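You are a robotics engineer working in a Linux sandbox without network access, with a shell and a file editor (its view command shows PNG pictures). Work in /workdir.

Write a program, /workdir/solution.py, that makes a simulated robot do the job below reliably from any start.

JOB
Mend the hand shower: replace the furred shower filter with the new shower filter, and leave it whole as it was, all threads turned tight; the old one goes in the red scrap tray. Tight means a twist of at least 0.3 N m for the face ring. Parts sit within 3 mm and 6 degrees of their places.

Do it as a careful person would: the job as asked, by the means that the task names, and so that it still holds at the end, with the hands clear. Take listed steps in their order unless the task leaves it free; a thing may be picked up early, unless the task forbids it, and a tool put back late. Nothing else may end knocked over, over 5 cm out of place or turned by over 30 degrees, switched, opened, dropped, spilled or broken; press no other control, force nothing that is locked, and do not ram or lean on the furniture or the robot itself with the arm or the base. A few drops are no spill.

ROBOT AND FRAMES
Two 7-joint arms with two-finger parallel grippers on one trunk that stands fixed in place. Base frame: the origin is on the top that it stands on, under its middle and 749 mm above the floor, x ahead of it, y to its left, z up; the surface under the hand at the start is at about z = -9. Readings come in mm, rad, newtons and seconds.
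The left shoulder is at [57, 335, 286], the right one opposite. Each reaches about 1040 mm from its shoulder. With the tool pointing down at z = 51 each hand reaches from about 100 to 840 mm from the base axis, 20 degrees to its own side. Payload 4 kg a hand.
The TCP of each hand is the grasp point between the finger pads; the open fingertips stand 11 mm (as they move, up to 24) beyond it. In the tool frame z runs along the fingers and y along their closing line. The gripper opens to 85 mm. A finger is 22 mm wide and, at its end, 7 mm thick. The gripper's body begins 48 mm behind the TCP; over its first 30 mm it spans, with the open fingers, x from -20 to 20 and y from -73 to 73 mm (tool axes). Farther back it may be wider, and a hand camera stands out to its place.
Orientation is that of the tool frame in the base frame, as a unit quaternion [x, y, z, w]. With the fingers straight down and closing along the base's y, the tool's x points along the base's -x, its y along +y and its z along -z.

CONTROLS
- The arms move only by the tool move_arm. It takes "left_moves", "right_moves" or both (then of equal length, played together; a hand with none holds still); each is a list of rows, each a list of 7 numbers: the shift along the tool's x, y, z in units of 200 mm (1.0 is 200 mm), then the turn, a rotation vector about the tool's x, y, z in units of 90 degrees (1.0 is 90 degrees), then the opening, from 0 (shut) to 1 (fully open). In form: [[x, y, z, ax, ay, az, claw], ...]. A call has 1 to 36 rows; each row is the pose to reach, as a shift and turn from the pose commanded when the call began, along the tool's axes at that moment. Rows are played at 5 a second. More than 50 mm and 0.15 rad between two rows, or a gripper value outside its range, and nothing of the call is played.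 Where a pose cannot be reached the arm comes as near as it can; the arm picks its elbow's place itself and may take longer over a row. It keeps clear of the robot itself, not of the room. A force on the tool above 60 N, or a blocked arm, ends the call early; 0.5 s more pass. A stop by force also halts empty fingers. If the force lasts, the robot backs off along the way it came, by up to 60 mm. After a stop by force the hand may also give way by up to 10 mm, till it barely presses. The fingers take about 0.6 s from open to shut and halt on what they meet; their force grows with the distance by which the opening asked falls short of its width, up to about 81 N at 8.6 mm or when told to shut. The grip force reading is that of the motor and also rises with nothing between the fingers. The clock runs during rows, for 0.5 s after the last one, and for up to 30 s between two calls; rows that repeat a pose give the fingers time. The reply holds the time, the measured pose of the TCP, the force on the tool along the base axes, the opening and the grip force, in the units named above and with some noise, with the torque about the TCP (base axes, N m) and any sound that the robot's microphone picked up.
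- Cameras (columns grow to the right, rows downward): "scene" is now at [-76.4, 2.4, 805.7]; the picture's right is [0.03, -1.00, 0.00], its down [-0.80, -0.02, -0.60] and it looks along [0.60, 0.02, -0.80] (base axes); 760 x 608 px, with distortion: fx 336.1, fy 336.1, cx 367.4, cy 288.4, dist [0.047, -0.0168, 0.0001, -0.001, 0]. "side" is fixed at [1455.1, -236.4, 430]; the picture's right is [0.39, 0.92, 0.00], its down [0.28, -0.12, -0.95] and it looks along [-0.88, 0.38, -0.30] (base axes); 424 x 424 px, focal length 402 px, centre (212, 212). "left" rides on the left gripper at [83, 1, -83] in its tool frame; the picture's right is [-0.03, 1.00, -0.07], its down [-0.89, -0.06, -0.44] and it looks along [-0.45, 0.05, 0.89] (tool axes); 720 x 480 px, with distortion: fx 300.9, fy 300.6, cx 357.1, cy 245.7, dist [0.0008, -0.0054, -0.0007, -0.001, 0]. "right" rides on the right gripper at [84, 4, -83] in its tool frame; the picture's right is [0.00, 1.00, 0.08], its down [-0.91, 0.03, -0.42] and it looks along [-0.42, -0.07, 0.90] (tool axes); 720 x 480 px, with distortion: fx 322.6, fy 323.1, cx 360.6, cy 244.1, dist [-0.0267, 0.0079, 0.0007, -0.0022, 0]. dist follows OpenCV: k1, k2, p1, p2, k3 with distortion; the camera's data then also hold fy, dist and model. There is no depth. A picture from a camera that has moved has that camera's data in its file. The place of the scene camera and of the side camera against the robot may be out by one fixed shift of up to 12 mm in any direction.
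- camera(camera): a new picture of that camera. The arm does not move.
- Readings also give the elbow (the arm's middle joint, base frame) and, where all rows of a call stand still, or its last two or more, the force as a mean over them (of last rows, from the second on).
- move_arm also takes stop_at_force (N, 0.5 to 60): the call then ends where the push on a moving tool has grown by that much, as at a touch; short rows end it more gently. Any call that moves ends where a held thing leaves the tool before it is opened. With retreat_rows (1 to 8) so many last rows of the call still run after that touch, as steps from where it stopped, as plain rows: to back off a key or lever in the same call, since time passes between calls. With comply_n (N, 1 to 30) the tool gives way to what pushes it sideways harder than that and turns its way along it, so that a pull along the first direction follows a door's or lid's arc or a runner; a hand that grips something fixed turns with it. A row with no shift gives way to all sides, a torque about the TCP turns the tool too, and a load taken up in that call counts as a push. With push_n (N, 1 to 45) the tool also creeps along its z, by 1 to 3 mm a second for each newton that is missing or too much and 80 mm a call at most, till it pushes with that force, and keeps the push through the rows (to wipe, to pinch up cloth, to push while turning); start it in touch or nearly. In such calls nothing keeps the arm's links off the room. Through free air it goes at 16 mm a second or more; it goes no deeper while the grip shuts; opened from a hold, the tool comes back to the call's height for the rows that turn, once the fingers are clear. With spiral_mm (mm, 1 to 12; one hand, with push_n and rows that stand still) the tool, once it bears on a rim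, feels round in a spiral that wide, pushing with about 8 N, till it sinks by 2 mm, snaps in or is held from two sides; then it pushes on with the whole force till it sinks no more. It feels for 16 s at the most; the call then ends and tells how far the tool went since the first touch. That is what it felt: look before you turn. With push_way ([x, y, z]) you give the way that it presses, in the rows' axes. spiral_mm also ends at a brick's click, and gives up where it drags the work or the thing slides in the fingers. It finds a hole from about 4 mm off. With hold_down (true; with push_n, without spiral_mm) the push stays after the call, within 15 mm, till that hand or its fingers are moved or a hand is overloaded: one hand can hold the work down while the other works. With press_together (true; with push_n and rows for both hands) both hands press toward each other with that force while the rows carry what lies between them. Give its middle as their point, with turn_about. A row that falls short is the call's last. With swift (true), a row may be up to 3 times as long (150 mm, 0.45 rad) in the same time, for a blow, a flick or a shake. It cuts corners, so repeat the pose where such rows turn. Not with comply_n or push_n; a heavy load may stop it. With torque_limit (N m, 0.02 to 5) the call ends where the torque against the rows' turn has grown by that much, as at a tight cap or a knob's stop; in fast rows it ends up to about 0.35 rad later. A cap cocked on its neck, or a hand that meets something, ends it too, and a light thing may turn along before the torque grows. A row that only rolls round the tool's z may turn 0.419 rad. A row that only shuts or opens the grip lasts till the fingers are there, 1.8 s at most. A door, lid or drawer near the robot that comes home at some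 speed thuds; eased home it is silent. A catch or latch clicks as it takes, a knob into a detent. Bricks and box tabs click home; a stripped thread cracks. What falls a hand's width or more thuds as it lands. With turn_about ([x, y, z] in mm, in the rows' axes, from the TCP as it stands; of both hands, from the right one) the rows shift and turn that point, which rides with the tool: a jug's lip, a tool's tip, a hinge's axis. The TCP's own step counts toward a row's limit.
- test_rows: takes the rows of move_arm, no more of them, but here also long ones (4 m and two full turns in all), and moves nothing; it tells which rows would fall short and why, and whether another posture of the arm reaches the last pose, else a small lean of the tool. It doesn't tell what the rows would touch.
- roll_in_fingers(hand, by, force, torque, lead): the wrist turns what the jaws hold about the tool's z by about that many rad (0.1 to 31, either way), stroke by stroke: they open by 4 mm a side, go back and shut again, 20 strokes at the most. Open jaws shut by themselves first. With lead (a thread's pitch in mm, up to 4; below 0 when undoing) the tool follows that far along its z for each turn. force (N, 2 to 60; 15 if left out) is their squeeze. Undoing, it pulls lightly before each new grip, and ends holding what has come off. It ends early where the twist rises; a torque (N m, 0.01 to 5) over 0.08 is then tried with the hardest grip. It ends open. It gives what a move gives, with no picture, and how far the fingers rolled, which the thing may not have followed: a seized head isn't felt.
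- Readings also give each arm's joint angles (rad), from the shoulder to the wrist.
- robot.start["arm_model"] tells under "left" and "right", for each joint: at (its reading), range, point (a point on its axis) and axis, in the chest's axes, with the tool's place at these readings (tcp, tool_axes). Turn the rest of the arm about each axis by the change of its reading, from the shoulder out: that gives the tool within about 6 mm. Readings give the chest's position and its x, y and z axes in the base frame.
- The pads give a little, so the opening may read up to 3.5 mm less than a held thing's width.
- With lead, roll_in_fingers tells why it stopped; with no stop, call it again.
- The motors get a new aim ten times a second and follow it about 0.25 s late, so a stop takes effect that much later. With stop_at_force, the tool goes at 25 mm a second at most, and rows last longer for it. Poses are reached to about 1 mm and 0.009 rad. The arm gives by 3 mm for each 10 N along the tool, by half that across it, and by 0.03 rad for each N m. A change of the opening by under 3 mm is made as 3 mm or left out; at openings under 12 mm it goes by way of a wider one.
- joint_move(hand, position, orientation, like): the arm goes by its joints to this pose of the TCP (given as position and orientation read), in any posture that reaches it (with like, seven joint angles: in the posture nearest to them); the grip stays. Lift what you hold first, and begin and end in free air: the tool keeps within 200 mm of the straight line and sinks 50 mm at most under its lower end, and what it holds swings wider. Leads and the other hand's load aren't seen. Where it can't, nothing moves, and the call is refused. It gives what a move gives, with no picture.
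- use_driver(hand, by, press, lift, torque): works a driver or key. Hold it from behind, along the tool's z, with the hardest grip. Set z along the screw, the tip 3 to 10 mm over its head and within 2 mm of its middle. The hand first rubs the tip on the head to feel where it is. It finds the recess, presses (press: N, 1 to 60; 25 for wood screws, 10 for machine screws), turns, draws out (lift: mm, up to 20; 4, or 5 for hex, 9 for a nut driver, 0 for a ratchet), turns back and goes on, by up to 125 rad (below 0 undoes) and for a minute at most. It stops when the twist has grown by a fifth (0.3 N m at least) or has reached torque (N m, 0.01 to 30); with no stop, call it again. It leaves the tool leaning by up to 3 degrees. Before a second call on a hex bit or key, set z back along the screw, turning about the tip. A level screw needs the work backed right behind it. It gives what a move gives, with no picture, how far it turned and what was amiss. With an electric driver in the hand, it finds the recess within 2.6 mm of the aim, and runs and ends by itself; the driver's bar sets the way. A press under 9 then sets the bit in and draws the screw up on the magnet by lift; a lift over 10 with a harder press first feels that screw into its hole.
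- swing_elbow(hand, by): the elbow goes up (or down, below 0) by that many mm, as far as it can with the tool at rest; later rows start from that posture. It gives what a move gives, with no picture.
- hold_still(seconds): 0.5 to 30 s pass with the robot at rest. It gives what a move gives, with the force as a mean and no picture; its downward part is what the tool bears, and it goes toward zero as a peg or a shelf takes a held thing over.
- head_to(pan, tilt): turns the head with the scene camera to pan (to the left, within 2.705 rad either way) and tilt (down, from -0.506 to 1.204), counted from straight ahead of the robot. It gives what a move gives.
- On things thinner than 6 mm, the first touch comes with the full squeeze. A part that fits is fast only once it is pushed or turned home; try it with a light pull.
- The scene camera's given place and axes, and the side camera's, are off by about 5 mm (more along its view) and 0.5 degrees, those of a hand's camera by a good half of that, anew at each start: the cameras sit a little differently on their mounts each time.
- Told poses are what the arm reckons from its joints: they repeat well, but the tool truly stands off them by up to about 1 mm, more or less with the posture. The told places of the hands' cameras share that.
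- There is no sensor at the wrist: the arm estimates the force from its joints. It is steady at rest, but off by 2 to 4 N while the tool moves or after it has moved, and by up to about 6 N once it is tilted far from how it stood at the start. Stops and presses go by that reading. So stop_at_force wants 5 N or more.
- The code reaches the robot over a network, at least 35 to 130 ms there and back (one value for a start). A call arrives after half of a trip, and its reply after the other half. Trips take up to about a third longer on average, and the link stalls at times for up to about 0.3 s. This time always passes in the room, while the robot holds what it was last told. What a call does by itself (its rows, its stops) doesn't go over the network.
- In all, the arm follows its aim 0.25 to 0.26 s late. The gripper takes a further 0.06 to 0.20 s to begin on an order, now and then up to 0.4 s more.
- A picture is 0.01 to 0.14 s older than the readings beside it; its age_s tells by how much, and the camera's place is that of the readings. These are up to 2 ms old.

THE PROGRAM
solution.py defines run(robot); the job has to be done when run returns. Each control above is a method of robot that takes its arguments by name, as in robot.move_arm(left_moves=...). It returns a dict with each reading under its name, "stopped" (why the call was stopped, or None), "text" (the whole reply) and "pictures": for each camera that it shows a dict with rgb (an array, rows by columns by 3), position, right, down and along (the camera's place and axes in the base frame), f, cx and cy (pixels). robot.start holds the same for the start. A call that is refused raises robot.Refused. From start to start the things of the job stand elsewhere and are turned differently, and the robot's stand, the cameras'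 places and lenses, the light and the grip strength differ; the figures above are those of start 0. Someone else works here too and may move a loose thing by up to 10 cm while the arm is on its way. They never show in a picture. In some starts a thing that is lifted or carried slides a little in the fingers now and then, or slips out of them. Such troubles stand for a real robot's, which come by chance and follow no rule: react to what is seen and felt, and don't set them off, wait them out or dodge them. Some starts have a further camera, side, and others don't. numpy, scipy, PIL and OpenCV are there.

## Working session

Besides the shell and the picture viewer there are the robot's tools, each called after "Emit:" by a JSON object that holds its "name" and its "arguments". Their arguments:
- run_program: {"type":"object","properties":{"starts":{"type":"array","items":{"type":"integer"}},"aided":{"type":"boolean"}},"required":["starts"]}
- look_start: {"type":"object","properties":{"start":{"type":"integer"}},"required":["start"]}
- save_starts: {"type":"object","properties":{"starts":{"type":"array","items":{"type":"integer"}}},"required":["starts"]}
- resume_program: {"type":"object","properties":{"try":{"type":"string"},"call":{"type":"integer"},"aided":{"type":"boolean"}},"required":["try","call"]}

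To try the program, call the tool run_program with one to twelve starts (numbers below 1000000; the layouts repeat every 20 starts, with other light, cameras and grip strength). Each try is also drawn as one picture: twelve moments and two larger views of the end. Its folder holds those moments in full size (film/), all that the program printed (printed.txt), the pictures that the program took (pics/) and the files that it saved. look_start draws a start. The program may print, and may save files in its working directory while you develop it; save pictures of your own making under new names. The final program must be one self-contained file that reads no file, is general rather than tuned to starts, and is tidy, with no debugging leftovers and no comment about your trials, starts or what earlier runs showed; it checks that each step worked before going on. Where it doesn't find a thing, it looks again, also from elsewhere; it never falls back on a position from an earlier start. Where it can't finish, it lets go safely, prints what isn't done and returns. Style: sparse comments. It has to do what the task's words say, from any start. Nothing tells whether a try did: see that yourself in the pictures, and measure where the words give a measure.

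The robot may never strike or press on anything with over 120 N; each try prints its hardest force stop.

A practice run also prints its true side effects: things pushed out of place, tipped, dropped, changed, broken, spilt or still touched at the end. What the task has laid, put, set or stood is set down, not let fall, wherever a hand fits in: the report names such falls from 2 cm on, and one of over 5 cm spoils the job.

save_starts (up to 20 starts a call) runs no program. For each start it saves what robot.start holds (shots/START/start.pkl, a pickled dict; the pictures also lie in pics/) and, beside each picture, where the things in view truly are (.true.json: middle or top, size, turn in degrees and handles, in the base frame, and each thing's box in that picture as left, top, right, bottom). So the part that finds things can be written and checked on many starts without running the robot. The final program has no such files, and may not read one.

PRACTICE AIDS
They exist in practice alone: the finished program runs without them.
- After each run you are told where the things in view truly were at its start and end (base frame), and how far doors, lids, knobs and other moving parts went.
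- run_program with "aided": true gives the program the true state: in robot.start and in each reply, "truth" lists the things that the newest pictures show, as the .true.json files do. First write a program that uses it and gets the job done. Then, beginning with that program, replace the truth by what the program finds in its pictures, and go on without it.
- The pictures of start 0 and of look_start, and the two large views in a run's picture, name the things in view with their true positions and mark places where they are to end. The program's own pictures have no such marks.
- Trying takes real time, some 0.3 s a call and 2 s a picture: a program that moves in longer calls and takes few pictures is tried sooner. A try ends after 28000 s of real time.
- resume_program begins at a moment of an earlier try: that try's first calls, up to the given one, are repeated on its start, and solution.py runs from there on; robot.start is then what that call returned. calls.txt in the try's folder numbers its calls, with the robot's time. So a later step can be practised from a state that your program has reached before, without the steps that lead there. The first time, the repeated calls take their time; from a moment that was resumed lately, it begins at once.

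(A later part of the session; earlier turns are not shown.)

```bash
cd /workdir && cat dev/build.sh && wc -l src/* && cat src/a_vision.py
```

```text
#!/bin/bash
cd /workdir; cat src/a_vision.py src/b_arm.py src/c_job.py "$@" > solution.py; python3 -c "import ast;ast.parse(open('solution.py').read())"
  350 src/a_vision.py
  205 src/b_arm.py
  698 src/c_job.py
 1253 total
"""Replace the hand shower's filter: one hand works, the other holds the handle in its cradle."""
from contextlib import suppress
from dataclasses import dataclass
from itertools import chain, product

import cv2
import numpy as np
from scipy.optimize import least_squares
from scipy.spatial import cKDTree
from scipy.spatial.transform import Rotation

PI = np.pi
UP = np.array([0.0, 0.0, 1.0])

# The shower's shape in mm at scale 1. Heights count from the top of the board.
FACE_TOP, RING_TOP, FILTER_TOP, NECK_TOP = 60.8, 52.3, 55.4, 44.2
HANDLE_Z, PLATE_TOP, TRAY_RIM, TRAY_FLOOR = 24.5, 11.3, 24.0, 4.0
HANDLE_WIDTH, HANDLE_GRIP = 21.0, 95.0
PLATE_BACK, PLATE_FRONT, PLATE_SIDE, HANDLE_END = 43.0, 157.0, 41.5, 176.0
DOT_STEP = 5.74
DOTS = np.array([[k * DOT_STEP * np.cos(a), k * DOT_STEP * np.sin(a), 0.0]
                 for k in (1, 2, 3) for a in np.arange(6 * k) * PI / (3 * k)])
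SOCKET_RADII = np.array([14.7, 24.2])
# Rims, the top's first: height over the part's middle, radius, and 1 if on the outside.
RING_RIMS = np.array([[8.15, 27.3, 1], [8.15, 21.7, 0], [-8.15, 27.3, 1], [-8.15, 24.5, 0]])
FACE_RIMS = np.array([[8.3, 21.5, 1], [-8.3, 24.2, 1], [-8.3, 15.2, 0]])
FILTER_RIMS = np.array([[10.55, 13.7, 1], [10.55, 10.65, 0], [-10.55, 13.7, 1], [-10.55, 10.65, 0]])


def unit(angle):
    return np.array([np.cos(angle), np.sin(angle), 0.0])


def normalised(v):
    return v / np.linalg.norm(v, axis=-1, keepdims=True)


def heading(v):
    return float(np.arctan2(v[1], v[0]))


def wrap(angle, period=2 * PI):
    return (angle + period / 2) % period - period / 2


def turn(vector):
    return Rotation.from_rotvec(vector).as_matrix()


def at(point, z):
    return np.array([point[0], point[1], z], float)


def apart(a, b):
    return float(np.hypot(a[0] - b[0], a[1] - b[1]))


def disc(radius):
    return cv2.getStructuringElement(cv2.MORPH_ELLIPSE, (2 * int(round(radius)) + 1,) * 2)


def blur(image, sigma):
    return cv2.GaussianBlur(image, (0, 0), sigma)


@dataclass
class Sight:
    """Where a round part's top is, its heading and its axis."""
    top: np.ndarray
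    yaw: float = 0.0
    axis: np.ndarray = None
    score: float = 1.0
    model: np.ndarray = None
    pixels: np.ndarray = None

    @property
    def tilt(self):
        return 0.0 if self.axis is None else float(np.arccos(np.clip(self.axis[2], -1, 1)))


def clearest(sights):
    return max(filter(None, sights), key=lambda sight: sight.score, default=None)


class View:
    """A picture with its camera; mount is a correction (shift, turn) in the camera's axes."""

    def __init__(self, picture, mount=None):
        self.picture = picture
        self.rgb = picture["rgb"]
        self.origin = np.array(picture["position"], float)
        self.axes = np.column_stack([picture[k] for k in ("right", "down", "along")])
        if mount is not None:
            self.origin = self.origin + self.axes @ mount[:3]
            self.axes = self.axes @ turn(mount[3:])
        self.focal = np.array([picture["f"], picture.get("fy", picture["f"])], float)
        self.centre = np.array([picture["cx"], picture["cy"]], float)
        self.dist = np.array(picture.get("dist", np.zeros(5)), float)

    def distort(self, q):
        k1, k2, p1, p2, k3 = self.dist
        x, y = q[..., 0], q[..., 1]
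        r = np.minimum(x * x + y * y, 3.0)
        g = 1 + r * (k1 + r * (k2 + r * k3))
        return np.stack([x * g + 2 * p1 * x * y + p2 * (r + 2 * x * x),
                         y * g + p1 * (r + 2 * y * y) + 2 * p2 * x * y], -1)

    def project(self, points):
        c = (np.asarray(points) - self.origin) @ self.axes
        q = np.clip(c[..., :2] / np.maximum(c[..., 2:], 1e-3), -3, 3)
        return self.centre + self.focal * self.distort(q)

    def on_plane(self, pixels, z):
        seen = (np.asarray(pixels, float) - self.centre) / self.focal
        q = seen
        for _ in range(8):
            q = q + seen - self.distort(q)
        rays = np.concatenate([q, np.ones_like(q[..., :1])], -1) @ self.axes.T
        return self.origin + rays * (z - self.origin[2]) / np.minimum(rays[..., 2:], -1e-3)

    def shows(self, pixels):
        h, w = self.rgb.shape[:2]
        return (pixels[..., 0] > 1) & (pixels[..., 0] < w - 2) & (pixels[..., 1] > 1) & (pixels[..., 1] < h - 2)

    def sample(self, points):
        """The colours at a 2-D array of points, and which of them lie in the picture."""
        m = self.project(points).astype(np.float32)
        rgb = cv2.remap(self.rgb.astype(np.float32), m[..., 0], m[..., 1], cv2.INTER_CUBIC,
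                        borderMode=cv2.BORDER_REPLICATE)
        return np.maximum(rgb, 0), self.shows(m)

    def mm_per_pixel(self, point):
        return float(np.linalg.norm(point - self.origin) / self.focal[0])


class Plan:
    """A view laid flat on the level plane through centre."""

    def __init__(self, view, centre, half, step):
        self.step = step
        self.corner = np.array(centre, float) - [half, half, 0]
        cells = np.arange(int(2 * half / step) + 1)
        self.points = self.point(np.stack(np.meshgrid(cells, cells), -1))
        self.rgb, self.valid = view.sample(self.points)
        self.log = np.log(self.rgb + 12)

    def point(self, cell):
        cell = np.asarray(cell, float) * self.step
        return self.corner + np.concatenate([cell, np.zeros_like(cell[..., :1])], -1)

    def tint(self, weights):
        """A colour contrast, counted from that of the plain surroundings."""
        t = blur(self.log @ np.array(weights, np.float32), 1.0)
        return np.where(self.valid, t - np.median(t[self.valid]), 0) if self.valid.any() else 0 * t

    def blueness(self):
        return self.tint([-1, 0.3, 0.7])

    def redness(self):
        return self.tint([1, -1, 0])

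    def boxes(self, mask, gap):
        """Middle, length, width, heading and filled share of the rectangle round each blob."""
        mask = cv2.morphologyEx(mask.astype(np.uint8), cv2.MORPH_CLOSE, disc(gap / self.step))
        for outline in cv2.findContours(mask, cv2.RETR_EXTERNAL, cv2.CHAIN_APPROX_NONE)[0]:
            middle, (a, b), angle = cv2.minAreaRect(outline)
            if min(a, b) > 3:
                yield (self.point(middle), max(a, b) * self.step, min(a, b) * self.step,
                       np.radians(angle + (90 if b > a else 0)), cv2.contourArea(outline) / (a * b))


def find_cradle(view, near, half):
    """The middle of the shower's head and the heading of its handle; near lies on the board."""
    plan = Plan(view, near + PLATE_TOP * UP, half, max(0.7, half / 350))
    blue, found = plan.blueness(), []
    for level, gap in product((0.15, 0.25, 0.35, 0.5), (3, 18)):
        for middle, length, width, angle, filled in plan.boxes(blue > level, gap):
            if 165 < length < 250 and 65 < width < 115 and filled > 0.35:
                misfit = abs(np.log(length / (PLATE_BACK + PLATE_FRONT))) + abs(np.log(width / (2 * PLATE_SIDE)))
                found.append((misfit, middle, length, angle))
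    if not found:
        return None
    _, middle, length, angle = min(found, key=lambda f: f[0])
    offset = length * (0.5 - PLATE_BACK / (PLATE_BACK + PLATE_FRONT))
    ends = [(at(middle - offset * unit(a), near[2] + FACE_TOP), wrap(a)) for a in (angle, angle + PI)]
    return max(ends, key=lambda end: view.sample((end[0] + DOTS)[None])[0][..., 0].mean())


def find_tray(view, near, half):
    """The middle of the red tray; near lies on the board."""
    plan = Plan(view, near + 0.75 * TRAY_RIM * UP, half, max(0.7, half / 350))
    red, found = np.minimum(plan.redness(), 2 * plan.tint([1, -2, 1]) + 0.5), []
    for level, gap in product((0.5, 0.8), (4, 25)):
        for middle, length, width, angle, filled in plan.boxes(red > level, gap):
            if 80 < length < 160 and 62 < width < 135 and filled > 0.35:
                found.append(Sight(middle, angle, score=filled))
    return clearest(found)


def dark_spots(view, near, half):
    """Pixels of the small dark spots on a light ground round a point."""
    size = 1 / view.mm_per_pixel(near)
    grey = blur(view.rgb.astype(np.float32).mean(2), max(0.6, 0.3 * size))
    ground = cv2.morphologyEx(grey, cv2.MORPH_CLOSE, disc(max(3, 2.3 * size)))
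    depth = (ground - grey) / (ground + 10)
    peaks = (depth > 0.13) & (depth == cv2.dilate(depth, disc(max(2, 1.6 * size)))) & (ground > 45)
    k = max(2, int(round(1.6 * size)))
    rows, cols = np.nonzero(peaks[k:-k, k:-k])
    pixels = np.column_stack([cols, rows]) + k
    pixels = pixels[np.linalg.norm(view.on_plane(pixels, near[2]) - near, axis=1) < half + 25]
    offsets = np.stack(np.meshgrid(*[np.arange(-k, k + 1)] * 2), -1)
    spots = []
    for x, y in pixels:
        weight = np.maximum(depth[y - k:y + k + 1, x - k:x + k + 1] - 0.35 * depth[y, x], 0)
        if weight[1:-1, 1:-1].sum() > 0.8 * weight.sum():
            spots.append([x, y] + np.tensordot(weight, offsets, 2) / weight.sum())
    return np.array(spots).reshape(-1, 2)


def find_face(view, near, half, scale):
    """The pose of the spray face from the pattern of its nozzles."""
    spots = dark_spots(view, near, half)
    if len(spots) < 22:
        return None
    flat = view.on_plane(spots, near[2])[:, :2]
    tree = cKDTree(flat)
    crowded = flat[tree.query(flat, 20)[0][:, -1].argsort()[:60]]
    around = np.stack(np.meshgrid(*[np.arange(-8, 9)] * 2), -1).reshape(-1, 2)
    middles = np.unique((np.round(crowded)[:, None] + around).reshape(-1, 2), axis=0)
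    reach, index = tree.query(middles, min(len(flat), 40))
    best = (-1, None, None)
    for size in np.geomspace(0.7, 1.45, 25):
        order = np.clip(np.round(reach / (size * DOT_STEP)), 1, 3)
        spokes = (flat[index] - middles[:, None]) @ [1, 1j]
        votes = np.exp(-(reach - order * size * DOT_STEP) ** 2 + 6j * order * np.angle(spokes))
        merit = sum(abs((votes * (order == k)).sum(1)) for k in (1, 2, 3))
        if merit.max() > best[0]:
            best = (merit.max(), middles[merit.argmax()], size)
    _, middle, size = best
    yaws = np.arange(-PI / 6, PI / 6, PI / 90)
    patterns = np.array([middle + size * (DOTS @ turn(yaw * UP).T)[:, :2] for yaw in yaws])
    fitting = np.minimum(tree.query(patterns)[0], 2.0).sum(1).argmin()
    top = view.origin + (at(middle, near[2]) - view.origin) * scale / size
    pose = np.array([*top, 0, 0, yaws[fitting]])
    gap, index = tree.query(patterns[fitting])
    good = gap < 2.0
    for _ in range(3):
        if good.sum() < 18:
            return None
        model, pixels = DOTS[good], spots[index[good]]
        pose = least_squares(lambda p: (view.project(p[:3] + scale * model @ turn(p[3:]).T) - pixels).ravel(),
                             pose, loss="soft_l1", f_scale=0.4, x_scale=[1, 1, 1, 0.05, 0.05, 0.05]).x
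        gap, index = cKDTree(spots).query(view.project(pose[:3] + scale * DOTS @ turn(pose[3:]).T))
        good = gap < max(0.8, 0.5 / view.mm_per_pixel(near))
    if good.sum() < 26:
        return None
    axes = turn(pose[3:])
    return Sight(pose[:3], heading(axes[:, 0]), axes[:, 2], good.mean(), DOTS[good], spots[index[good]])


def edge_field(rgb, sigma=1.2, faint=1.0):
    """Edge directions as doubled angles; every clear edge counts about the same."""
    image = blur(np.sqrt(np.float32(rgb) + 4), sigma)
    g = cv2.Sobel(image, cv2.CV_32F, 1, 0) + 1j * cv2.Sobel(image, cv2.CV_32F, 0, 1)
    return (g * g).sum(2) / ((abs(g) ** 2).sum(2) + faint ** 2)


def circle_scores(plan, radii):
    """For each cell, how well circles of these radii round it follow the edges."""
    reach = int(max(radii) / plan.step) + 4
    x, y = np.meshgrid(*[np.arange(-reach, reach + 1)] * 2)
    weight = 0
    for radius in radii:
        band = np.exp(-0.5 * ((np.hypot(x, y) - radius / plan.step) / 0.8) ** 2)
        weight = weight + band / band.sum() / len(radii)
    kernel, field = weight * np.exp(2j * np.arctan2(y, x)), edge_field(plan.rgb) * plan.valid
    return sum(cv2.filter2D(np.float32(part(field)), -1, np.float32(part(kernel)), borderType=cv2.BORDER_CONSTANT)
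               for part in (np.real, np.imag))


def find_circles(view, near, half, radii, allowed=None):
    """The best place, at the height of near, for level circles round one middle."""
    plan = Plan(view, near, half + max(radii) + 3, max(0.25, 0.7 * view.mm_per_pixel(near)))
    if plan.valid.mean() < 0.1:
        return Sight(near, score=0.0)
    scores = circle_scores(plan, radii)
    inside = np.linalg.norm(plan.points - near, axis=2) <= half
    if allowed is not None:
        inside &= allowed(plan.points)
    y, x = np.unravel_index(np.where(inside, scores, -1).argmax(), scores.shape)
    if not inside[y, x]:
        return Sight(near, score=0.0)
    cell = [c + np.clip(0.5 * (a - d) / min(a - 2 * b + d, -1e-6), -1, 1)
            for c, (a, b, d) in ((x, scores[y, x - 1:x + 2]), (y, scores[y - 1:y + 2, x]))]
    return Sight(plan.point(cell), score=float(scores[y, x]))


def round_samples(view, top, radii):
    angles = np.arange(48) * PI / 24
    rim = np.stack([np.cos(angles), np.sin(angles), 0 * angles], -1)
    return angles, view.sample(top + np.asarray(radii)[:, None, None] * rim)[0]


def cross_heading(view, top, scale):
    """The heading of the dark cross on the filter's top."""
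    angles, rgb = round_samples(view, top, np.linspace(4, 9, 8) * scale)
    return float(np.angle(-rgb.mean((0, 2)) @ np.exp(4j * angles)) / 4)


def rim_scores(views, fields, poses, rims, count):
    """How well the rims of a part at each pose (middle, axis) follow the edges."""
    middles, axes = poses[:, :3], normalised(poses[:, 3:])
    first = normalised(np.cross(axes, [0.6, 0.8, 0.01]))
    angles = np.arange(count)[:, None, None] * 2 * PI / count
    out = np.cos(angles) * first + np.sin(angles) * np.cross(axes, first)
    total, weight = 0.0, 2.0 * count
    for (view, field), (height, radius, outside) in product(zip(views, fields), rims):
        points = middles + height * axes + radius * out
        pixels, back = view.project(points), view.origin - points
        seen = view.shows(pixels) & ((height * (back * axes).sum(2) > 0) | (outside * (back * out).sum(2) > 0))
        x, y = np.moveaxis(np.round(pixels).astype(int), 2, 0) * seen
        tangent = (np.roll(pixels, 1, 0) - np.roll(pixels, -1, 0)) @ [1, 1j] + 1e-6
        total = total - (seen * np.real(field[y, x] * tangent.conj() / tangent)).sum(0)
        weight = weight + seen.sum(0)
    return total / weight


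def find_fallen(views, near, half, rims, allowed):
    """The middle and axis of a round part that may lie any way up; near lies on the board."""
    rng, count = np.random.default_rng(0), 160000
    height, radius, _ = rims[0]
    axes = normalised(rng.normal(size=(count, 3)) * [1, 1, radius / height])
    rest = height * abs(axes[:, 2]) + radius * np.hypot(*axes.T[:2]) + NECK_TOP * rng.random(count) ** 4
    poses = np.column_stack([near[:2] + rng.uniform(-half, half, (count, 2)), near[2] + rest, axes])
    for sigma, faint, points, keep, rounds in ((3.5, 2, 10, 3000, 12), (2, 3, 16, 300, 50), (1, 4, 32, 40, 150)):
        fields = [edge_field(view.rgb, sigma, faint) for view in views]

        def merit(tried):
            return np.concatenate([rim_scores(views, fields, some, rims, points) * allowed(some[:, :3])
                                   for some in np.array_split(tried, len(tried) // 1000 + 1)])

        poses = poses[merit(poses).argsort()[-keep:]]
        poses = np.vstack([poses, poses * [1, 1, 1, -1, -1, -1]])
        scores = merit(poses)
        for _ in range(rounds):
            tried = poses + sigma * rng.random() * rng.normal(size=poses.shape) / np.repeat([1, radius], 3)
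            gained = merit(tried)
            poses, scores = np.where((gained > scores)[:, None], tried, poses), np.maximum(gained, scores)
    middle, axis = poses[scores.argmax(), :3], normalised(poses[scores.argmax(), 3:])
    return (middle, axis) if scores.max() > 0.38 else None
```

```bash
cd /workdir && cat src/b_arm.py
```

```text
DOWN = np.diag([-1.0, 1.0, -1.0])
EASY_POSTURE = [-0.45, 0.4, -0.45, 1.3, 0.2, 1.5]
WRIST_LENGTH, ARM_SPAN, ROLL_RANGE = 310.0, 705.0, 2.75
TRAVEL_Z = 320.0
STILL = [(0 * UP, 0 * UP)] * 3


class Failed(Exception):
    """The job cannot go on."""


class Mishap(Failed):
    """Something went wrong that another try can mend."""


def tip_length(opening):
    """How far the fingertips stand beyond the TCP."""
    return float(np.sqrt(57.15 ** 2 - (opening / 2 - 5.8) ** 2) - 32.8)


def attitude(yaw, lean=(0, 0, 0)):
    return turn(lean) @ turn(yaw * UP) @ DOWN


def lean_onto(axis):
    """The rotation vector that tips the vertical onto axis."""
    hinge = np.cross(UP, axis)
    size = np.linalg.norm(hinge)
    return hinge * np.arctan2(size, axis[2]) / max(size, 1e-9)


class Arm:
    """One arm. Its tool points down, is turned by yaw about the vertical and then leant."""

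    def __init__(self, robot, hand, readings):
        self.robot, self.hand, self.readings = robot, hand, readings
        self.side = 1 if hand == "left" else -1
        self.shoulder = np.array([57.0, 335.0 * self.side, 286.0])
        self.rest = np.array([500.0, 400.0 * self.side, TRAVEL_Z])
        self.asked = min(self.opening, 85.0)
        self.stiffness = 6.0
        self.mount = self.load = None

    def read(self, name):
        return np.array(self.readings[f"{self.hand}_{name}"], float)

    @property
    def position(self):
        return self.read("position")

    @property
    def axes(self):
        return Rotation.from_quat(self.read("orientation")).as_matrix()

    @property
    def opening(self):
        return float(self.read("opening"))

    @property
    def roll(self):
        return float(self.read("joint angles")[6])

    @property
    def lean(self):
        return lean_onto(-self.axes[:, 2])

    @property
    def yaw(self):
        return heading((turn(-self.lean) @ self.axes @ DOWN)[:, 0])

    def roll_at(self, point, spin):
        """About where the last joint stands at that point, after a turn by spin."""
        swing = wrap(heading(point - self.shoulder) - heading(self.position - self.shoulder))
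        return self.roll + self.side * (swing - spin)

    def spin_to(self, point, yaw, period=2 * PI):
        """The least turn to yaw, or a whole period from it, that the last joint allows."""
        spins = wrap(yaw - self.yaw, period) + period * np.arange(-6, 7)
        return min(spins, key=lambda s: abs(s) + 30 * max(0.0, abs(self.roll_at(point, s)) - ROLL_RANGE))

    def reaches(self, point, lean):
        return np.linalg.norm(point + WRIST_LENGTH * turn(lean) @ UP - self.shoulder) < ARM_SPAN

    def lean_to_reach(self, point):
        out = unit(heading(point - self.shoulder))
        for angle in np.arange(0, 0.96, 0.05):
            lean = angle * np.cross(out, UP)
            if self.reaches(point, lean):
                return lean
        raise Failed(f"the {self.hand} hand cannot reach {np.round(point)}")

    def play(self, poses, **limits):
        """Play poses given as (shift in mm, turn in rad) in the tool's axes; tell why it stopped."""
        rows = [[*map(float, np.divide(shift, 200)), *map(float, np.divide(rotation, PI / 2)), self.asked / 85]
                for shift, rotation in poses]
        self.readings.update(self.robot.move_arm(**{f"{self.hand}_moves": rows}, **limits))
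        if self.load and not self.grips():
            part, self.load = self.load, None
            part.top, part.lost, part.fell = self.position, True, True
            raise Mishap(f"the {part.name} slipped out of the fingers")
        return self.readings["stopped"]

    def line(self, point, spin=0.0, lean=None, step=40.0, **limits):
        """Go straight to a point while turning by spin; tell why it did not get there, if so."""
        lean = self.lean if lean is None else np.asarray(lean, float)
        spare = 0 if limits else 1
        while True:
            start, axes, yaw, leant = self.position, self.axes, self.yaw, self.lean
            count = max(1, int(np.ceil(max(np.linalg.norm(point - start) / step,
                                           (abs(spin) + np.linalg.norm(lean - leant)) / 0.14))))
            shares = np.arange(1, count + 1)[:20] / count
            poses = [(axes.T @ (point - start) * k,
                      Rotation.from_matrix(axes.T @ attitude(yaw + k * spin, leant + k * (lean - leant))).as_rotvec())
                     for k in shares]
            stopped = self.play(poses + poses[-1:], **limits)
            if stopped:
                return stopped
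            lag = wrap(yaw + shares[-1] * spin - self.yaw)
            if np.linalg.norm(start + shares[-1] * (point - start) - self.position) > 5 or abs(lag) > 0.1:
                if not spare:
                    return f"it fell short of {np.round(point)}"
                spare -= 1
            elif shares[-1] == 1:
                return None
            spin = spin * (1 - shares[-1]) + lag

    def go(self, point, yaw=None, lean=None, step=40.0, spin=None):
        """Move through free air; without lean, the tool is as upright as the reach allows."""
        if spin is None:
            spin = self.spin_to(point, self.yaw, 0.3) if yaw is None else self.spin_to(point, yaw)
        stopped = self.line(point, spin, self.lean_to_reach(point) if lean is None else lean, step)
        if stopped:
            raise Mishap(f"the {self.hand} hand did not get there: {stopped}")

    def settle(self, point, yaw, lean=0 * UP):
        """Take out what the last move left over, by halves, since the joints stick a little."""
        for _ in range(4):
            shift, spin, tip = point - self.position, wrap(yaw - self.yaw), lean - self.lean
            if np.linalg.norm(shift * [1, 1, 0.5]) < 0.45 and abs(spin) < 0.02 and np.linalg.norm(tip) < 0.008:
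                return
            share = 0.6 if np.linalg.norm(shift) < 3 else 1.0
            self.go(self.position + share * shift, lean=self.lean + share * tip, step=5, spin=share * spin)

    def feel(self, point, force=7.0, step=2.0):
        """Creep to a point; tell whether the tool met something on the way."""
        return bool(self.line(point, step=step, stop_at_force=force))

    def screw(self, angle, lead, pace, **limits):
        """Turn clockwise about the tool's axis, following a thread."""
        count = int(np.ceil(abs(angle) / pace))
        steps = angle * np.arange(1, count + 1) / count
        return self.play([(a * lead / (2 * PI) * UP, a * UP) for a in steps], **limits)

    def wiggle(self, radius):
        """Twist to and fro under a light push, while going once round a small circle."""
        phases = np.arange(1, 31) * PI / 15
        self.play([(radius * unit(a), 0.1 * (1 - np.cos(5 * a)) * UP) for a in phases] + STILL, push_n=6)

    def fingers(self, opening):
        self.asked = float(np.clip(opening, 0, 85))
        self.play(STILL)

    def grips(self):
        return self.opening > self.asked + 1.2 and self.read("gripper_force") > 4

    def squeeze(self, width, force, leeway=3.0):
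        """Shut on something of this width with about that force; tell whether it is there."""
        self.fingers(width - np.clip(force / self.stiffness + 0.5, 3.6, 8.5))
        if not self.grips() or abs(self.opening - width) > leeway:
            return False
        self.stiffness = self.read("gripper_force") / (self.opening - self.asked)
        return True

    def twist(self):
        """The torque about the vertical, at rest."""
        values = []
        for _ in range(2):
            self.readings.update(self.robot.hold_still(seconds=0.5))
            values.append(self.read("wrist_torque")[2])
        return float(np.mean(values))

    def rise(self, z, step=40.0):
        if self.position[2] < z - 2:
            self.go(at(self.position, z), lean=self.lean, step=step, spin=0.0)

    def park(self):
        """Go out of the way, into a posture that leaves the shoulder's joints room to turn."""
        self.go(at(self.position, TRAVEL_Z))
        self.go(self.rest)
        if abs(self.read("joint angles")[:3] - EASY_POSTURE[:3]).max() > 0.7:
            self.rise(TRAVEL_Z + 50)
            self.readings.update(self.robot.joint_move(
                hand=self.hand, position=self.position.tolist(), orientation=self.read("orientation").tolist(),
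                like=EASY_POSTURE + [self.roll]))

    def circle(self, point):
        """Roll the hand over a point, halting with the camera on four sides of it."""
        for roll in np.copysign(1, self.roll) * np.array([2.0, 0.65, -0.65, -2.0]):
            self.go(point, spin=self.side * (self.roll_at(point, 0.0) - roll))
            yield self.look()

    def look(self):
        return View(self.robot.camera(camera=self.hand)["pictures"][self.hand], self.mount)
```

```bash
cd /workdir && sed -n 1,420p src/c_job.py
```

```text
LEAD, FINAL_TWIST, RING_LOOSE = 1.7, 0.85, 3.2
CARRY_HEIGHT, MOST_LEAN = 34.0, 0.48
MEETING = np.array([480.0, 0.0, TRAVEL_Z])


@dataclass(eq=False)
class Part:
    """A round part. seat is the height of its top in the shower, clear that of what it has to pass over."""
    name: str
    rims: np.ndarray
    grip_depth: float
    seat: float
    clear: float
    top: np.ndarray = None
    lost: bool = False
    fell: bool = False

    @property
    def height(self):
        return 2 * self.rims[0, 0]

    @property
    def width(self):
        return 2 * self.rims[0, 1]

    @property
    def hold(self):
        """The TCP's height over the top when the part is gripped."""
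        return tip_length(self.width) - self.grip_depth


class Job:
    def __init__(self, robot):
        self.robot = robot
        readings = dict(robot.start)
        self.worker, self.helper = self.arms = [Arm(robot, hand, readings) for hand in ("left", "right")]
        self.ring, self.face, self.old, self.new = self.parts = (
            Part("face ring", RING_RIMS, 12.0, RING_TOP, FACE_TOP),
            Part("spray face", FACE_RIMS, 10.0, FACE_TOP, FILTER_TOP),
            Part("furred filter", FILTER_RIMS, 8.5, FILTER_TOP, NECK_TOP),
            Part("new filter", FILTER_RIMS, 8.5, FILTER_TOP, NECK_TOP))
        self.board, self.scale = 0.0, 1.0
        self.head = self.along = self.face_yaw = self.tray = self.spot = self.in_hand = None
        self.handle_held = False

    def level(self, height):
        return self.board + height * self.scale

    @property
    def hover(self):
        return self.level(FACE_TOP) + 38

    def beside_head(self, ahead, left, z):
        return at(self.head + ahead * unit(self.along) + left * unit(self.along + PI / 2), z)

    def from_cradle(self, points):
        """The level distance from the cradle and the shower on it."""
        ahead, left = ((points - self.head) @ unit(self.along + a) for a in (0, PI / 2))
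        s = self.scale
        return np.hypot(np.maximum(np.maximum(-PLATE_BACK * s - ahead, ahead - HANDLE_END * s), 0),
                        np.maximum(abs(left) - PLATE_SIDE * s, 0))

    def room(self, points, but):
        """The level distance from all that is known to lie on the board, but one part."""
        others = [(part.top, part.width / 2 + 2) for part in self.parts if part is not but and not part.lost]
        gaps = [np.linalg.norm((points - top)[..., :2], axis=-1) - radius for top, radius in others]
        return np.min([self.from_cradle(points), *gaps], axis=0)

    def open_space(self, points, but):
        """Whether the middle of a fallen part can be at these points."""
        ahead, left = ((points - self.head) @ unit(self.along + a) for a in (0, PI / 2))
        floor = np.select([self.from_cradle(points) > 6, np.hypot(ahead, left) < 32, (ahead < 0) | (abs(left) > 20)],
                          [self.board - 10, self.level(NECK_TOP), self.level(PLATE_TOP)], np.inf)
        for part in self.parts:
            if part is not but and not part.lost:
                over = np.linalg.norm((points - part.top)[:, :2], axis=1) < part.width / 2 + 5
                floor[over] = np.maximum(floor[over], part.top[2])
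        return points[:, 2] > floor + 5

    def laid_on(self, part):
        """Where a part's top is when it lies loose in its place."""
        return at(self.head, part.seat + RING_LOOSE * (part is self.ring))

    def on_head(self, part):
        return apart(part.top, self.head) < 6

    # Looking

    def scene_views(self):
        for aim in (None, (0.0, 1.0), (0.6, 1.0), (-0.6, 1.0)):
            if aim:
                self.robot.head_to(pan=aim[0], tilt=aim[1])
            yield View(self.robot.camera(camera="scene")["pictures"]["scene"])

    def survey(self):
        for arm in self.arms:
            arm.park()
        middle, cradle = np.array([480.0, 0.0, 0.0]), None
        for view in self.scene_views():
            cradle = cradle or find_cradle(view, middle, 520)
            self.tray = self.tray or find_tray(view, middle, 520)
            if cradle and self.tray:
                break
        else:
            raise Failed("the shower or the scrap tray is not in sight")
        self.head, self.along = cradle
        if abs(np.sin(self.along)) > 0.45:
            order = sorted(self.arms, key=lambda arm: arm.side * np.sin(self.along))
        else:
            order = sorted(self.arms, key=lambda arm: apart(arm.shoulder, self.tray.top))
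        self.worker, self.helper = order
        self.measure()

    def measure(self):
        """Find the head exactly, and with it how the worker's camera sits on its mount."""
        arm, shots = self.worker, []

        def add(view, half):
            sight = find_face(view, self.head, half, self.scale)
            if sight:
                shots.append((view.picture, sight))
                self.calibrate(shots)
            return sight

        arm.go(at(self.head, TRAVEL_Z), self.along)
        for ahead, left, z in ((40, 0, 190), (0, 0, 160), (40, 40, 160), (40, -40, 160)):
            arm.go(self.beside_head(ahead, left, z), self.along)
            if add(arm.look(), 60):
                break
        else:
            raise Failed("the spray face is not in sight")
        arm.go(self.head + 65 * UP, self.along)
        add(arm.look(), 20)
        over = self.head + 40 * UP
        for view in arm.circle(over):
            add(view, 15)
        if len(shots) < 4:
            raise Failed("the spray face could not be measured")
        arm.go(over, self.along)
        arm.fingers(15)
        arm.settle(self.head + 36 * UP, self.along)
        if not arm.feel(self.head + 12 * UP, 6, 1.5):
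            raise Failed("the spray face was not felt where it was seen")
        self.calibrate(shots, arm.position[2] - tip_length(15))
        arm.rise(self.head[2] + 40)
        self.board = self.head[2] - FACE_TOP * self.scale
        cradle = find_cradle(View(shots[0][0], arm.mount), self.beside_head(55, 0, self.board), 170)
        if cradle and abs(wrap(cradle[1] - self.along)) < 0.1:
            self.along = cradle[1]
        if abs(wrap(self.face_yaw - self.along, PI / 3)) < 0.05:
            self.along += wrap(self.face_yaw - self.along, PI / 3)
        for part in self.parts:
            part.rims, part.seat, part.clear = part.rims * self.scale, self.level(part.seat), self.level(part.clear)
            part.top = at(self.head, part.seat)
        self.new.top, self.new.lost = self.beside_head(-90, 20, self.board), True

    def calibrate(self, shots, touched=None):
        def misfit(p):
            errors = [p[:3] / 3, p[3:6] / 0.005, [(p[10] - 1) / 0.04]]
            if touched is not None:
                errors.append([(p[8] - touched) / 0.05])
            for picture, sight in shots:
                yaw = sight.yaw + wrap(p[9] - sight.yaw, PI / 3)
                dots = p[6:9] + p[10] * sight.model @ turn(yaw * UP).T
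                errors.append((View(picture, p[:6]).project(dots) - sight.pixels).ravel() / 0.7)
            return np.concatenate(errors)

        first = shots[0][1]
        p = least_squares(misfit, [0, 0, 0, 0, 0, 0, *first.top, first.yaw, 1], x_scale="jac").x
        self.worker.mount, self.head, self.face_yaw, self.scale = p[:6], p[6:9], p[9], p[10]

    def see(self, part, view, near, half, allowed=None):
        """Look for a part that stands upright with its top at the height of near."""
        if part is self.face:
            sight = find_face(view, near, half, self.scale)
            return sight if sight and apart(sight.top, near) < half and sight.tilt < 0.15 else None
        radii = part.rims[:2, 1]
        sight = find_circles(view, near, half, radii, allowed)
        if sight.score < (0.42 if half < 10 else 0.57):
            return None
        if part is not self.ring:
            red, _, blue = round_samples(view, sight.top, [radii.mean()])[1].mean((0, 1))
            if (blue / red if part is self.new else red / blue) < 1.15:
                return None
            sight.yaw = cross_heading(view, sight.top, self.scale) if part is self.new else self.along
        return sight

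    def look_over(self, part, near, half=25):
        arm = self.worker
        arm.rise(self.hover)
        arm.asked = part.width + 14
        arm.go(at(near, self.hover), self.along)
        sight = self.see(part, arm.look(), near, half)
        if sight:
            part.top, part.lost, part.fell = sight.top, False, False
        return sight

    def overviews(self, places):
        arm = self.worker
        arm.rise(self.hover + 20)
        for ahead, left in places:
            arm.go(self.beside_head(ahead, left, self.board + 230), self.along)
            yield arm.look()

    def search_board(self, part):
        for view in self.overviews(((-90, 20), (-200, 30), (30, 30), (150, 50), (-90, -50), (-90, 110))):
            sight = self.see(part, view, at(self.worker.position, self.board + part.height), 240,
                             lambda points: self.room(points, part) > part.width / 2 - 5)
            sight = sight and self.look_over(part, sight.top)
            if sight:
                return sight
        return None

    def locate(self, part):
        """Look where a part was last seen, then all round; the hand ends over it."""
        sight = None if part.lost else self.look_over(part, part.top)
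        if not sight and apart(part.top, self.head) < 25:
            sight = self.look_over(part, self.laid_on(part), 10)
        if sight:
            return sight
        part.lost = True
        self.release_handle()
        for search in (self.recover, self.search_board) if part.fell else (self.search_board, self.recover):
            sight = search(part)
            if sight:
                return sight
        raise Failed(f"the {part.name} is not in sight")

    def find_head(self, uppermost):
        """Follow the head's play in its cradle, by the uppermost part on it or else by its socket."""
        arm = self.worker
        arm.rise(self.hover)
        for aside in (0.0, 0.6, -0.6):
            arm.go(at(self.head, self.hover - 10), self.along + aside)
            if uppermost:
                sight = self.see(uppermost, arm.look(), at(self.head, uppermost.seat), 20)
            else:
                sight = find_circles(arm.look(), at(self.head, self.level(NECK_TOP)), 12, SOCKET_RADII * self.scale)
            if sight and sight.score > 0.45:
                self.head = at(sight.top, self.head[2])
                return sight
        raise Failed("the shower's head is not as it should be")

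    def free_spot(self):
        """A bare place on the board with room for the fingers round it."""
        spots = np.array([self.beside_head(ahead, left, self.board)
                          for ahead in range(-210, -80, 5) for left in range(-60, 121, 5)])
        for view in self.overviews(((-90, 20), (-140, 40))):
            plan = Plan(view, self.beside_head(-140, 30, self.board), 220, 1.0)
            smooth = blur(plan.log, 1.5)
            slope = np.hypot(cv2.Sobel(smooth, -1, 1, 0), cv2.Sobel(smooth, -1, 0, 1)).max(2) / 8
            bare = cv2.distanceTransform(np.uint8((slope < 0.03) & plan.valid), cv2.DIST_L2, 5)
            x, y = np.round(spots - plan.corner)[:, :2].astype(int).T
            clear = np.minimum(bare[y, x], self.room(spots, None))
            merit = np.minimum(clear, 62) - 0.1 * np.linalg.norm(spots - self.head, axis=1)
            if clear[merit.argmax()] > 42:
                return spots[merit.argmax()]
        raise Failed("there is no free place on the board")

    def scrapped(self, part):
        if apart(part.top, self.tray.top) > 110:
            return False
        self.follow_tray()
        along, across, _ = abs((part.top - self.tray.top) @ turn(self.tray.yaw * UP))
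        return along < 48 and across < 38

    def follow_tray(self):
        arm = self.worker
        near = at(self.tray.top, self.board)
        tray = find_tray(arm.look(), near, 190)
        if not tray:
            arm.go(at(arm.position, self.hover + 30), step=25)
            views = chain([arm.look()], self.scene_views())
            tray = next(filter(None, (find_tray(view, near, 190) for view in views)), None)
        if not tray:
            raise Failed("the scrap tray is not in sight")
        self.tray = tray

    # Handling

    def hold_handle(self):
        if self.handle_held:
            return
        arm, width = self.helper, HANDLE_WIDTH * self.scale
        self.worker.park()
        toward = np.sign((arm.shoulder - self.worker.shoulder) @ unit(self.along + PI / 2))
        lean, yaw = -0.4 * toward * unit(self.along), self.along + PI
        back = turn(lean) @ UP
        goal = self.beside_head(HANDLE_GRIP * self.scale, 0, self.level(HANDLE_Z)) + (tip_length(width) - 3) * back
        arm.asked = width + 11
        arm.go(at(self.head, TRAVEL_Z), yaw)
        self.handle_held = True
        arm.go(goal + 120 * back, yaw, lean)
        arm.go(goal + 25 * back, yaw, lean)
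        arm.settle(goal + 25 * back, yaw, lean)
        arm.feel(goal, 8, 4)
        if not arm.squeeze(width, 38):
            raise Mishap("the handle could not be gripped")
        self.worker.go(self.beside_head(-90, 0, TRAVEL_Z), self.along)

    def release_handle(self):
        if not self.handle_held:
            return
        arm, worker = self.helper, self.worker
        if apart(worker.position, self.head) < 60:
            worker.go(self.beside_head(-75, 0, worker.position[2]), self.along)
        arm.fingers(HANDLE_WIDTH * self.scale + 11)
        arm.go(arm.position - 130 * arm.axes[:, 2], lean=arm.lean, spin=0.0)
        self.handle_held = False
        arm.go(at(arm.position + 0.1 * (arm.shoulder - arm.position), TRAVEL_Z), lean=arm.lean)
        arm.park()

    def grip_yaw(self, part, yaw):
        """The heading near the handle's that suits a part turned by yaw and leaves the open fingers room."""
        first = 0.0 if part is self.ring else yaw - self.along + PI / 12 * (part is not self.face)
        asides = wrap(first, PI / 6) + np.arange(-3, 4) * PI / 6
        if self.on_head(part):
            return self.along + asides[3]
        corners = np.array([[x, y * (part.width / 2 + out), 0] for x, y, out in product((-11, 0, 11), (-1, 1), (7, 15))])
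        return self.along + max(asides, key=lambda a: min(
            self.room(part.top + corners @ turn((self.along + a) * UP).T, part).min(), 15) - 2 * abs(a))

    @property
    def carrier(self):
        return self.helper if self.helper.load else self.worker

    @property
    def load_top(self):
        return self.carrier.position + self.carrier.axes @ self.in_hand

    def lift(self, part, top):
        arm = self.worker
        self.in_hand, start = arm.axes.T @ (top - arm.position), arm.position
        if arm.feel(start + 6 * UP, 20, 2):
            arm.feel(start, 20, 2)
            raise Mishap(f"the {part.name} does not come off")
        arm.load = part

    def take(self, part, sight):
        """Pick up a part that has just been located, knowing a place where it can be put down."""
        arm = self.worker
        self.spot = part.top
        if self.on_head(part):
            self.hold_handle()
            self.spot = self.free_spot()
            sight = self.locate(part)
        yaw = self.grip_yaw(part, sight.yaw)
        arm.go(at(part.top, self.hover), yaw, 0 * UP)
        if arm.feel(part.top + part.hold * UP, 8, 5):
            raise Mishap(f"the fingers do not get down beside the {part.name}")
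        sight = self.see(part, arm.look(), part.top, 5)
        if not sight:
            raise Mishap(f"the {part.name} is no longer where it was seen")
        part.top = sight.top
        arm.settle(part.top + part.hold * UP, yaw)
        sight = arm.squeeze(part.width, 32) and self.see(part, arm.look(), part.top, 5)
        if not sight or apart(sight.top, arm.position) > 2.5:
            raise Mishap(f"the {part.name} could not be gripped")
        self.lift(part, sight.top)

    def carry(self, point, yaw):
        """Take the load to above a point, low over the board and higher only near the cradle."""
        arm, part = self.carrier, self.carrier.load
        low, high = (z + part.height + part.hold for z in (self.board + CARRY_HEIGHT, part.clear + 10))
        path = np.linspace(arm.position, point, 50)
        close = path[self.from_cradle(path) < part.width / 2 + 10]
        stops = [at(path[0], low), at(path[-1], low)]
        if len(close):
            up = [stops[0], at(close[0], low)] if apart(close[0], path[0]) else []
            down = [at(close[-1], low), stops[1]] if apart(close[-1], path[-1]) else []
            stops = up + [at(close[0], high), at(close[-1], high)] + down
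        arm.go(stops[0], lean=arm.lean, step=10, spin=0.0)
        for stop in stops[1:]:
            arm.go(stop, yaw, step=25)

    def lower(self):
        """Bring the load down until it stands on something."""
        arm = self.carrier
        drop = self.load_top[2] - arm.load.height - self.board
        if not arm.feel(arm.position - (drop + 7) * UP, 6, 3):
            raise Mishap(f"nothing was felt under the {arm.load.name}")

    def let_go(self):
        arm = self.carrier
        if arm.load:
            arm.load.top, arm.load = self.load_top, None
        if arm.grips():
            arm.fingers(arm.opening + 12)
        arm.go(arm.position - 25 * arm.axes[:, 2], lean=arm.lean, step=10, spin=0.0)

    def set_aside(self):
        part = self.carrier.load
        self.carry(self.spot, self.carrier.yaw)
        self.lower()
        self.let_go()
        part.top[2] = self.board + part.height

    def stand_back(self):
        """Put down what is held and take both hands off the work."""
        for put_down in (self.set_aside, self.lower):
            if self.carrier.load:
                with suppress(Failed):
                    put_down()
        if self.carrier.grips():
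            self.let_go()
        self.worker.rise(self.hover)
        self.release_handle()
        if apart(self.helper.position, self.helper.rest) > 20:
            self.helper.park()

    # Fallen parts

    def recover(self, part):
        """Find a part that may have tumbled, and get it to stand upright on the board."""
        arm = self.worker
        for _ in range(4):
            arm.rise(self.hover + 40)
            arm.asked = 85
```

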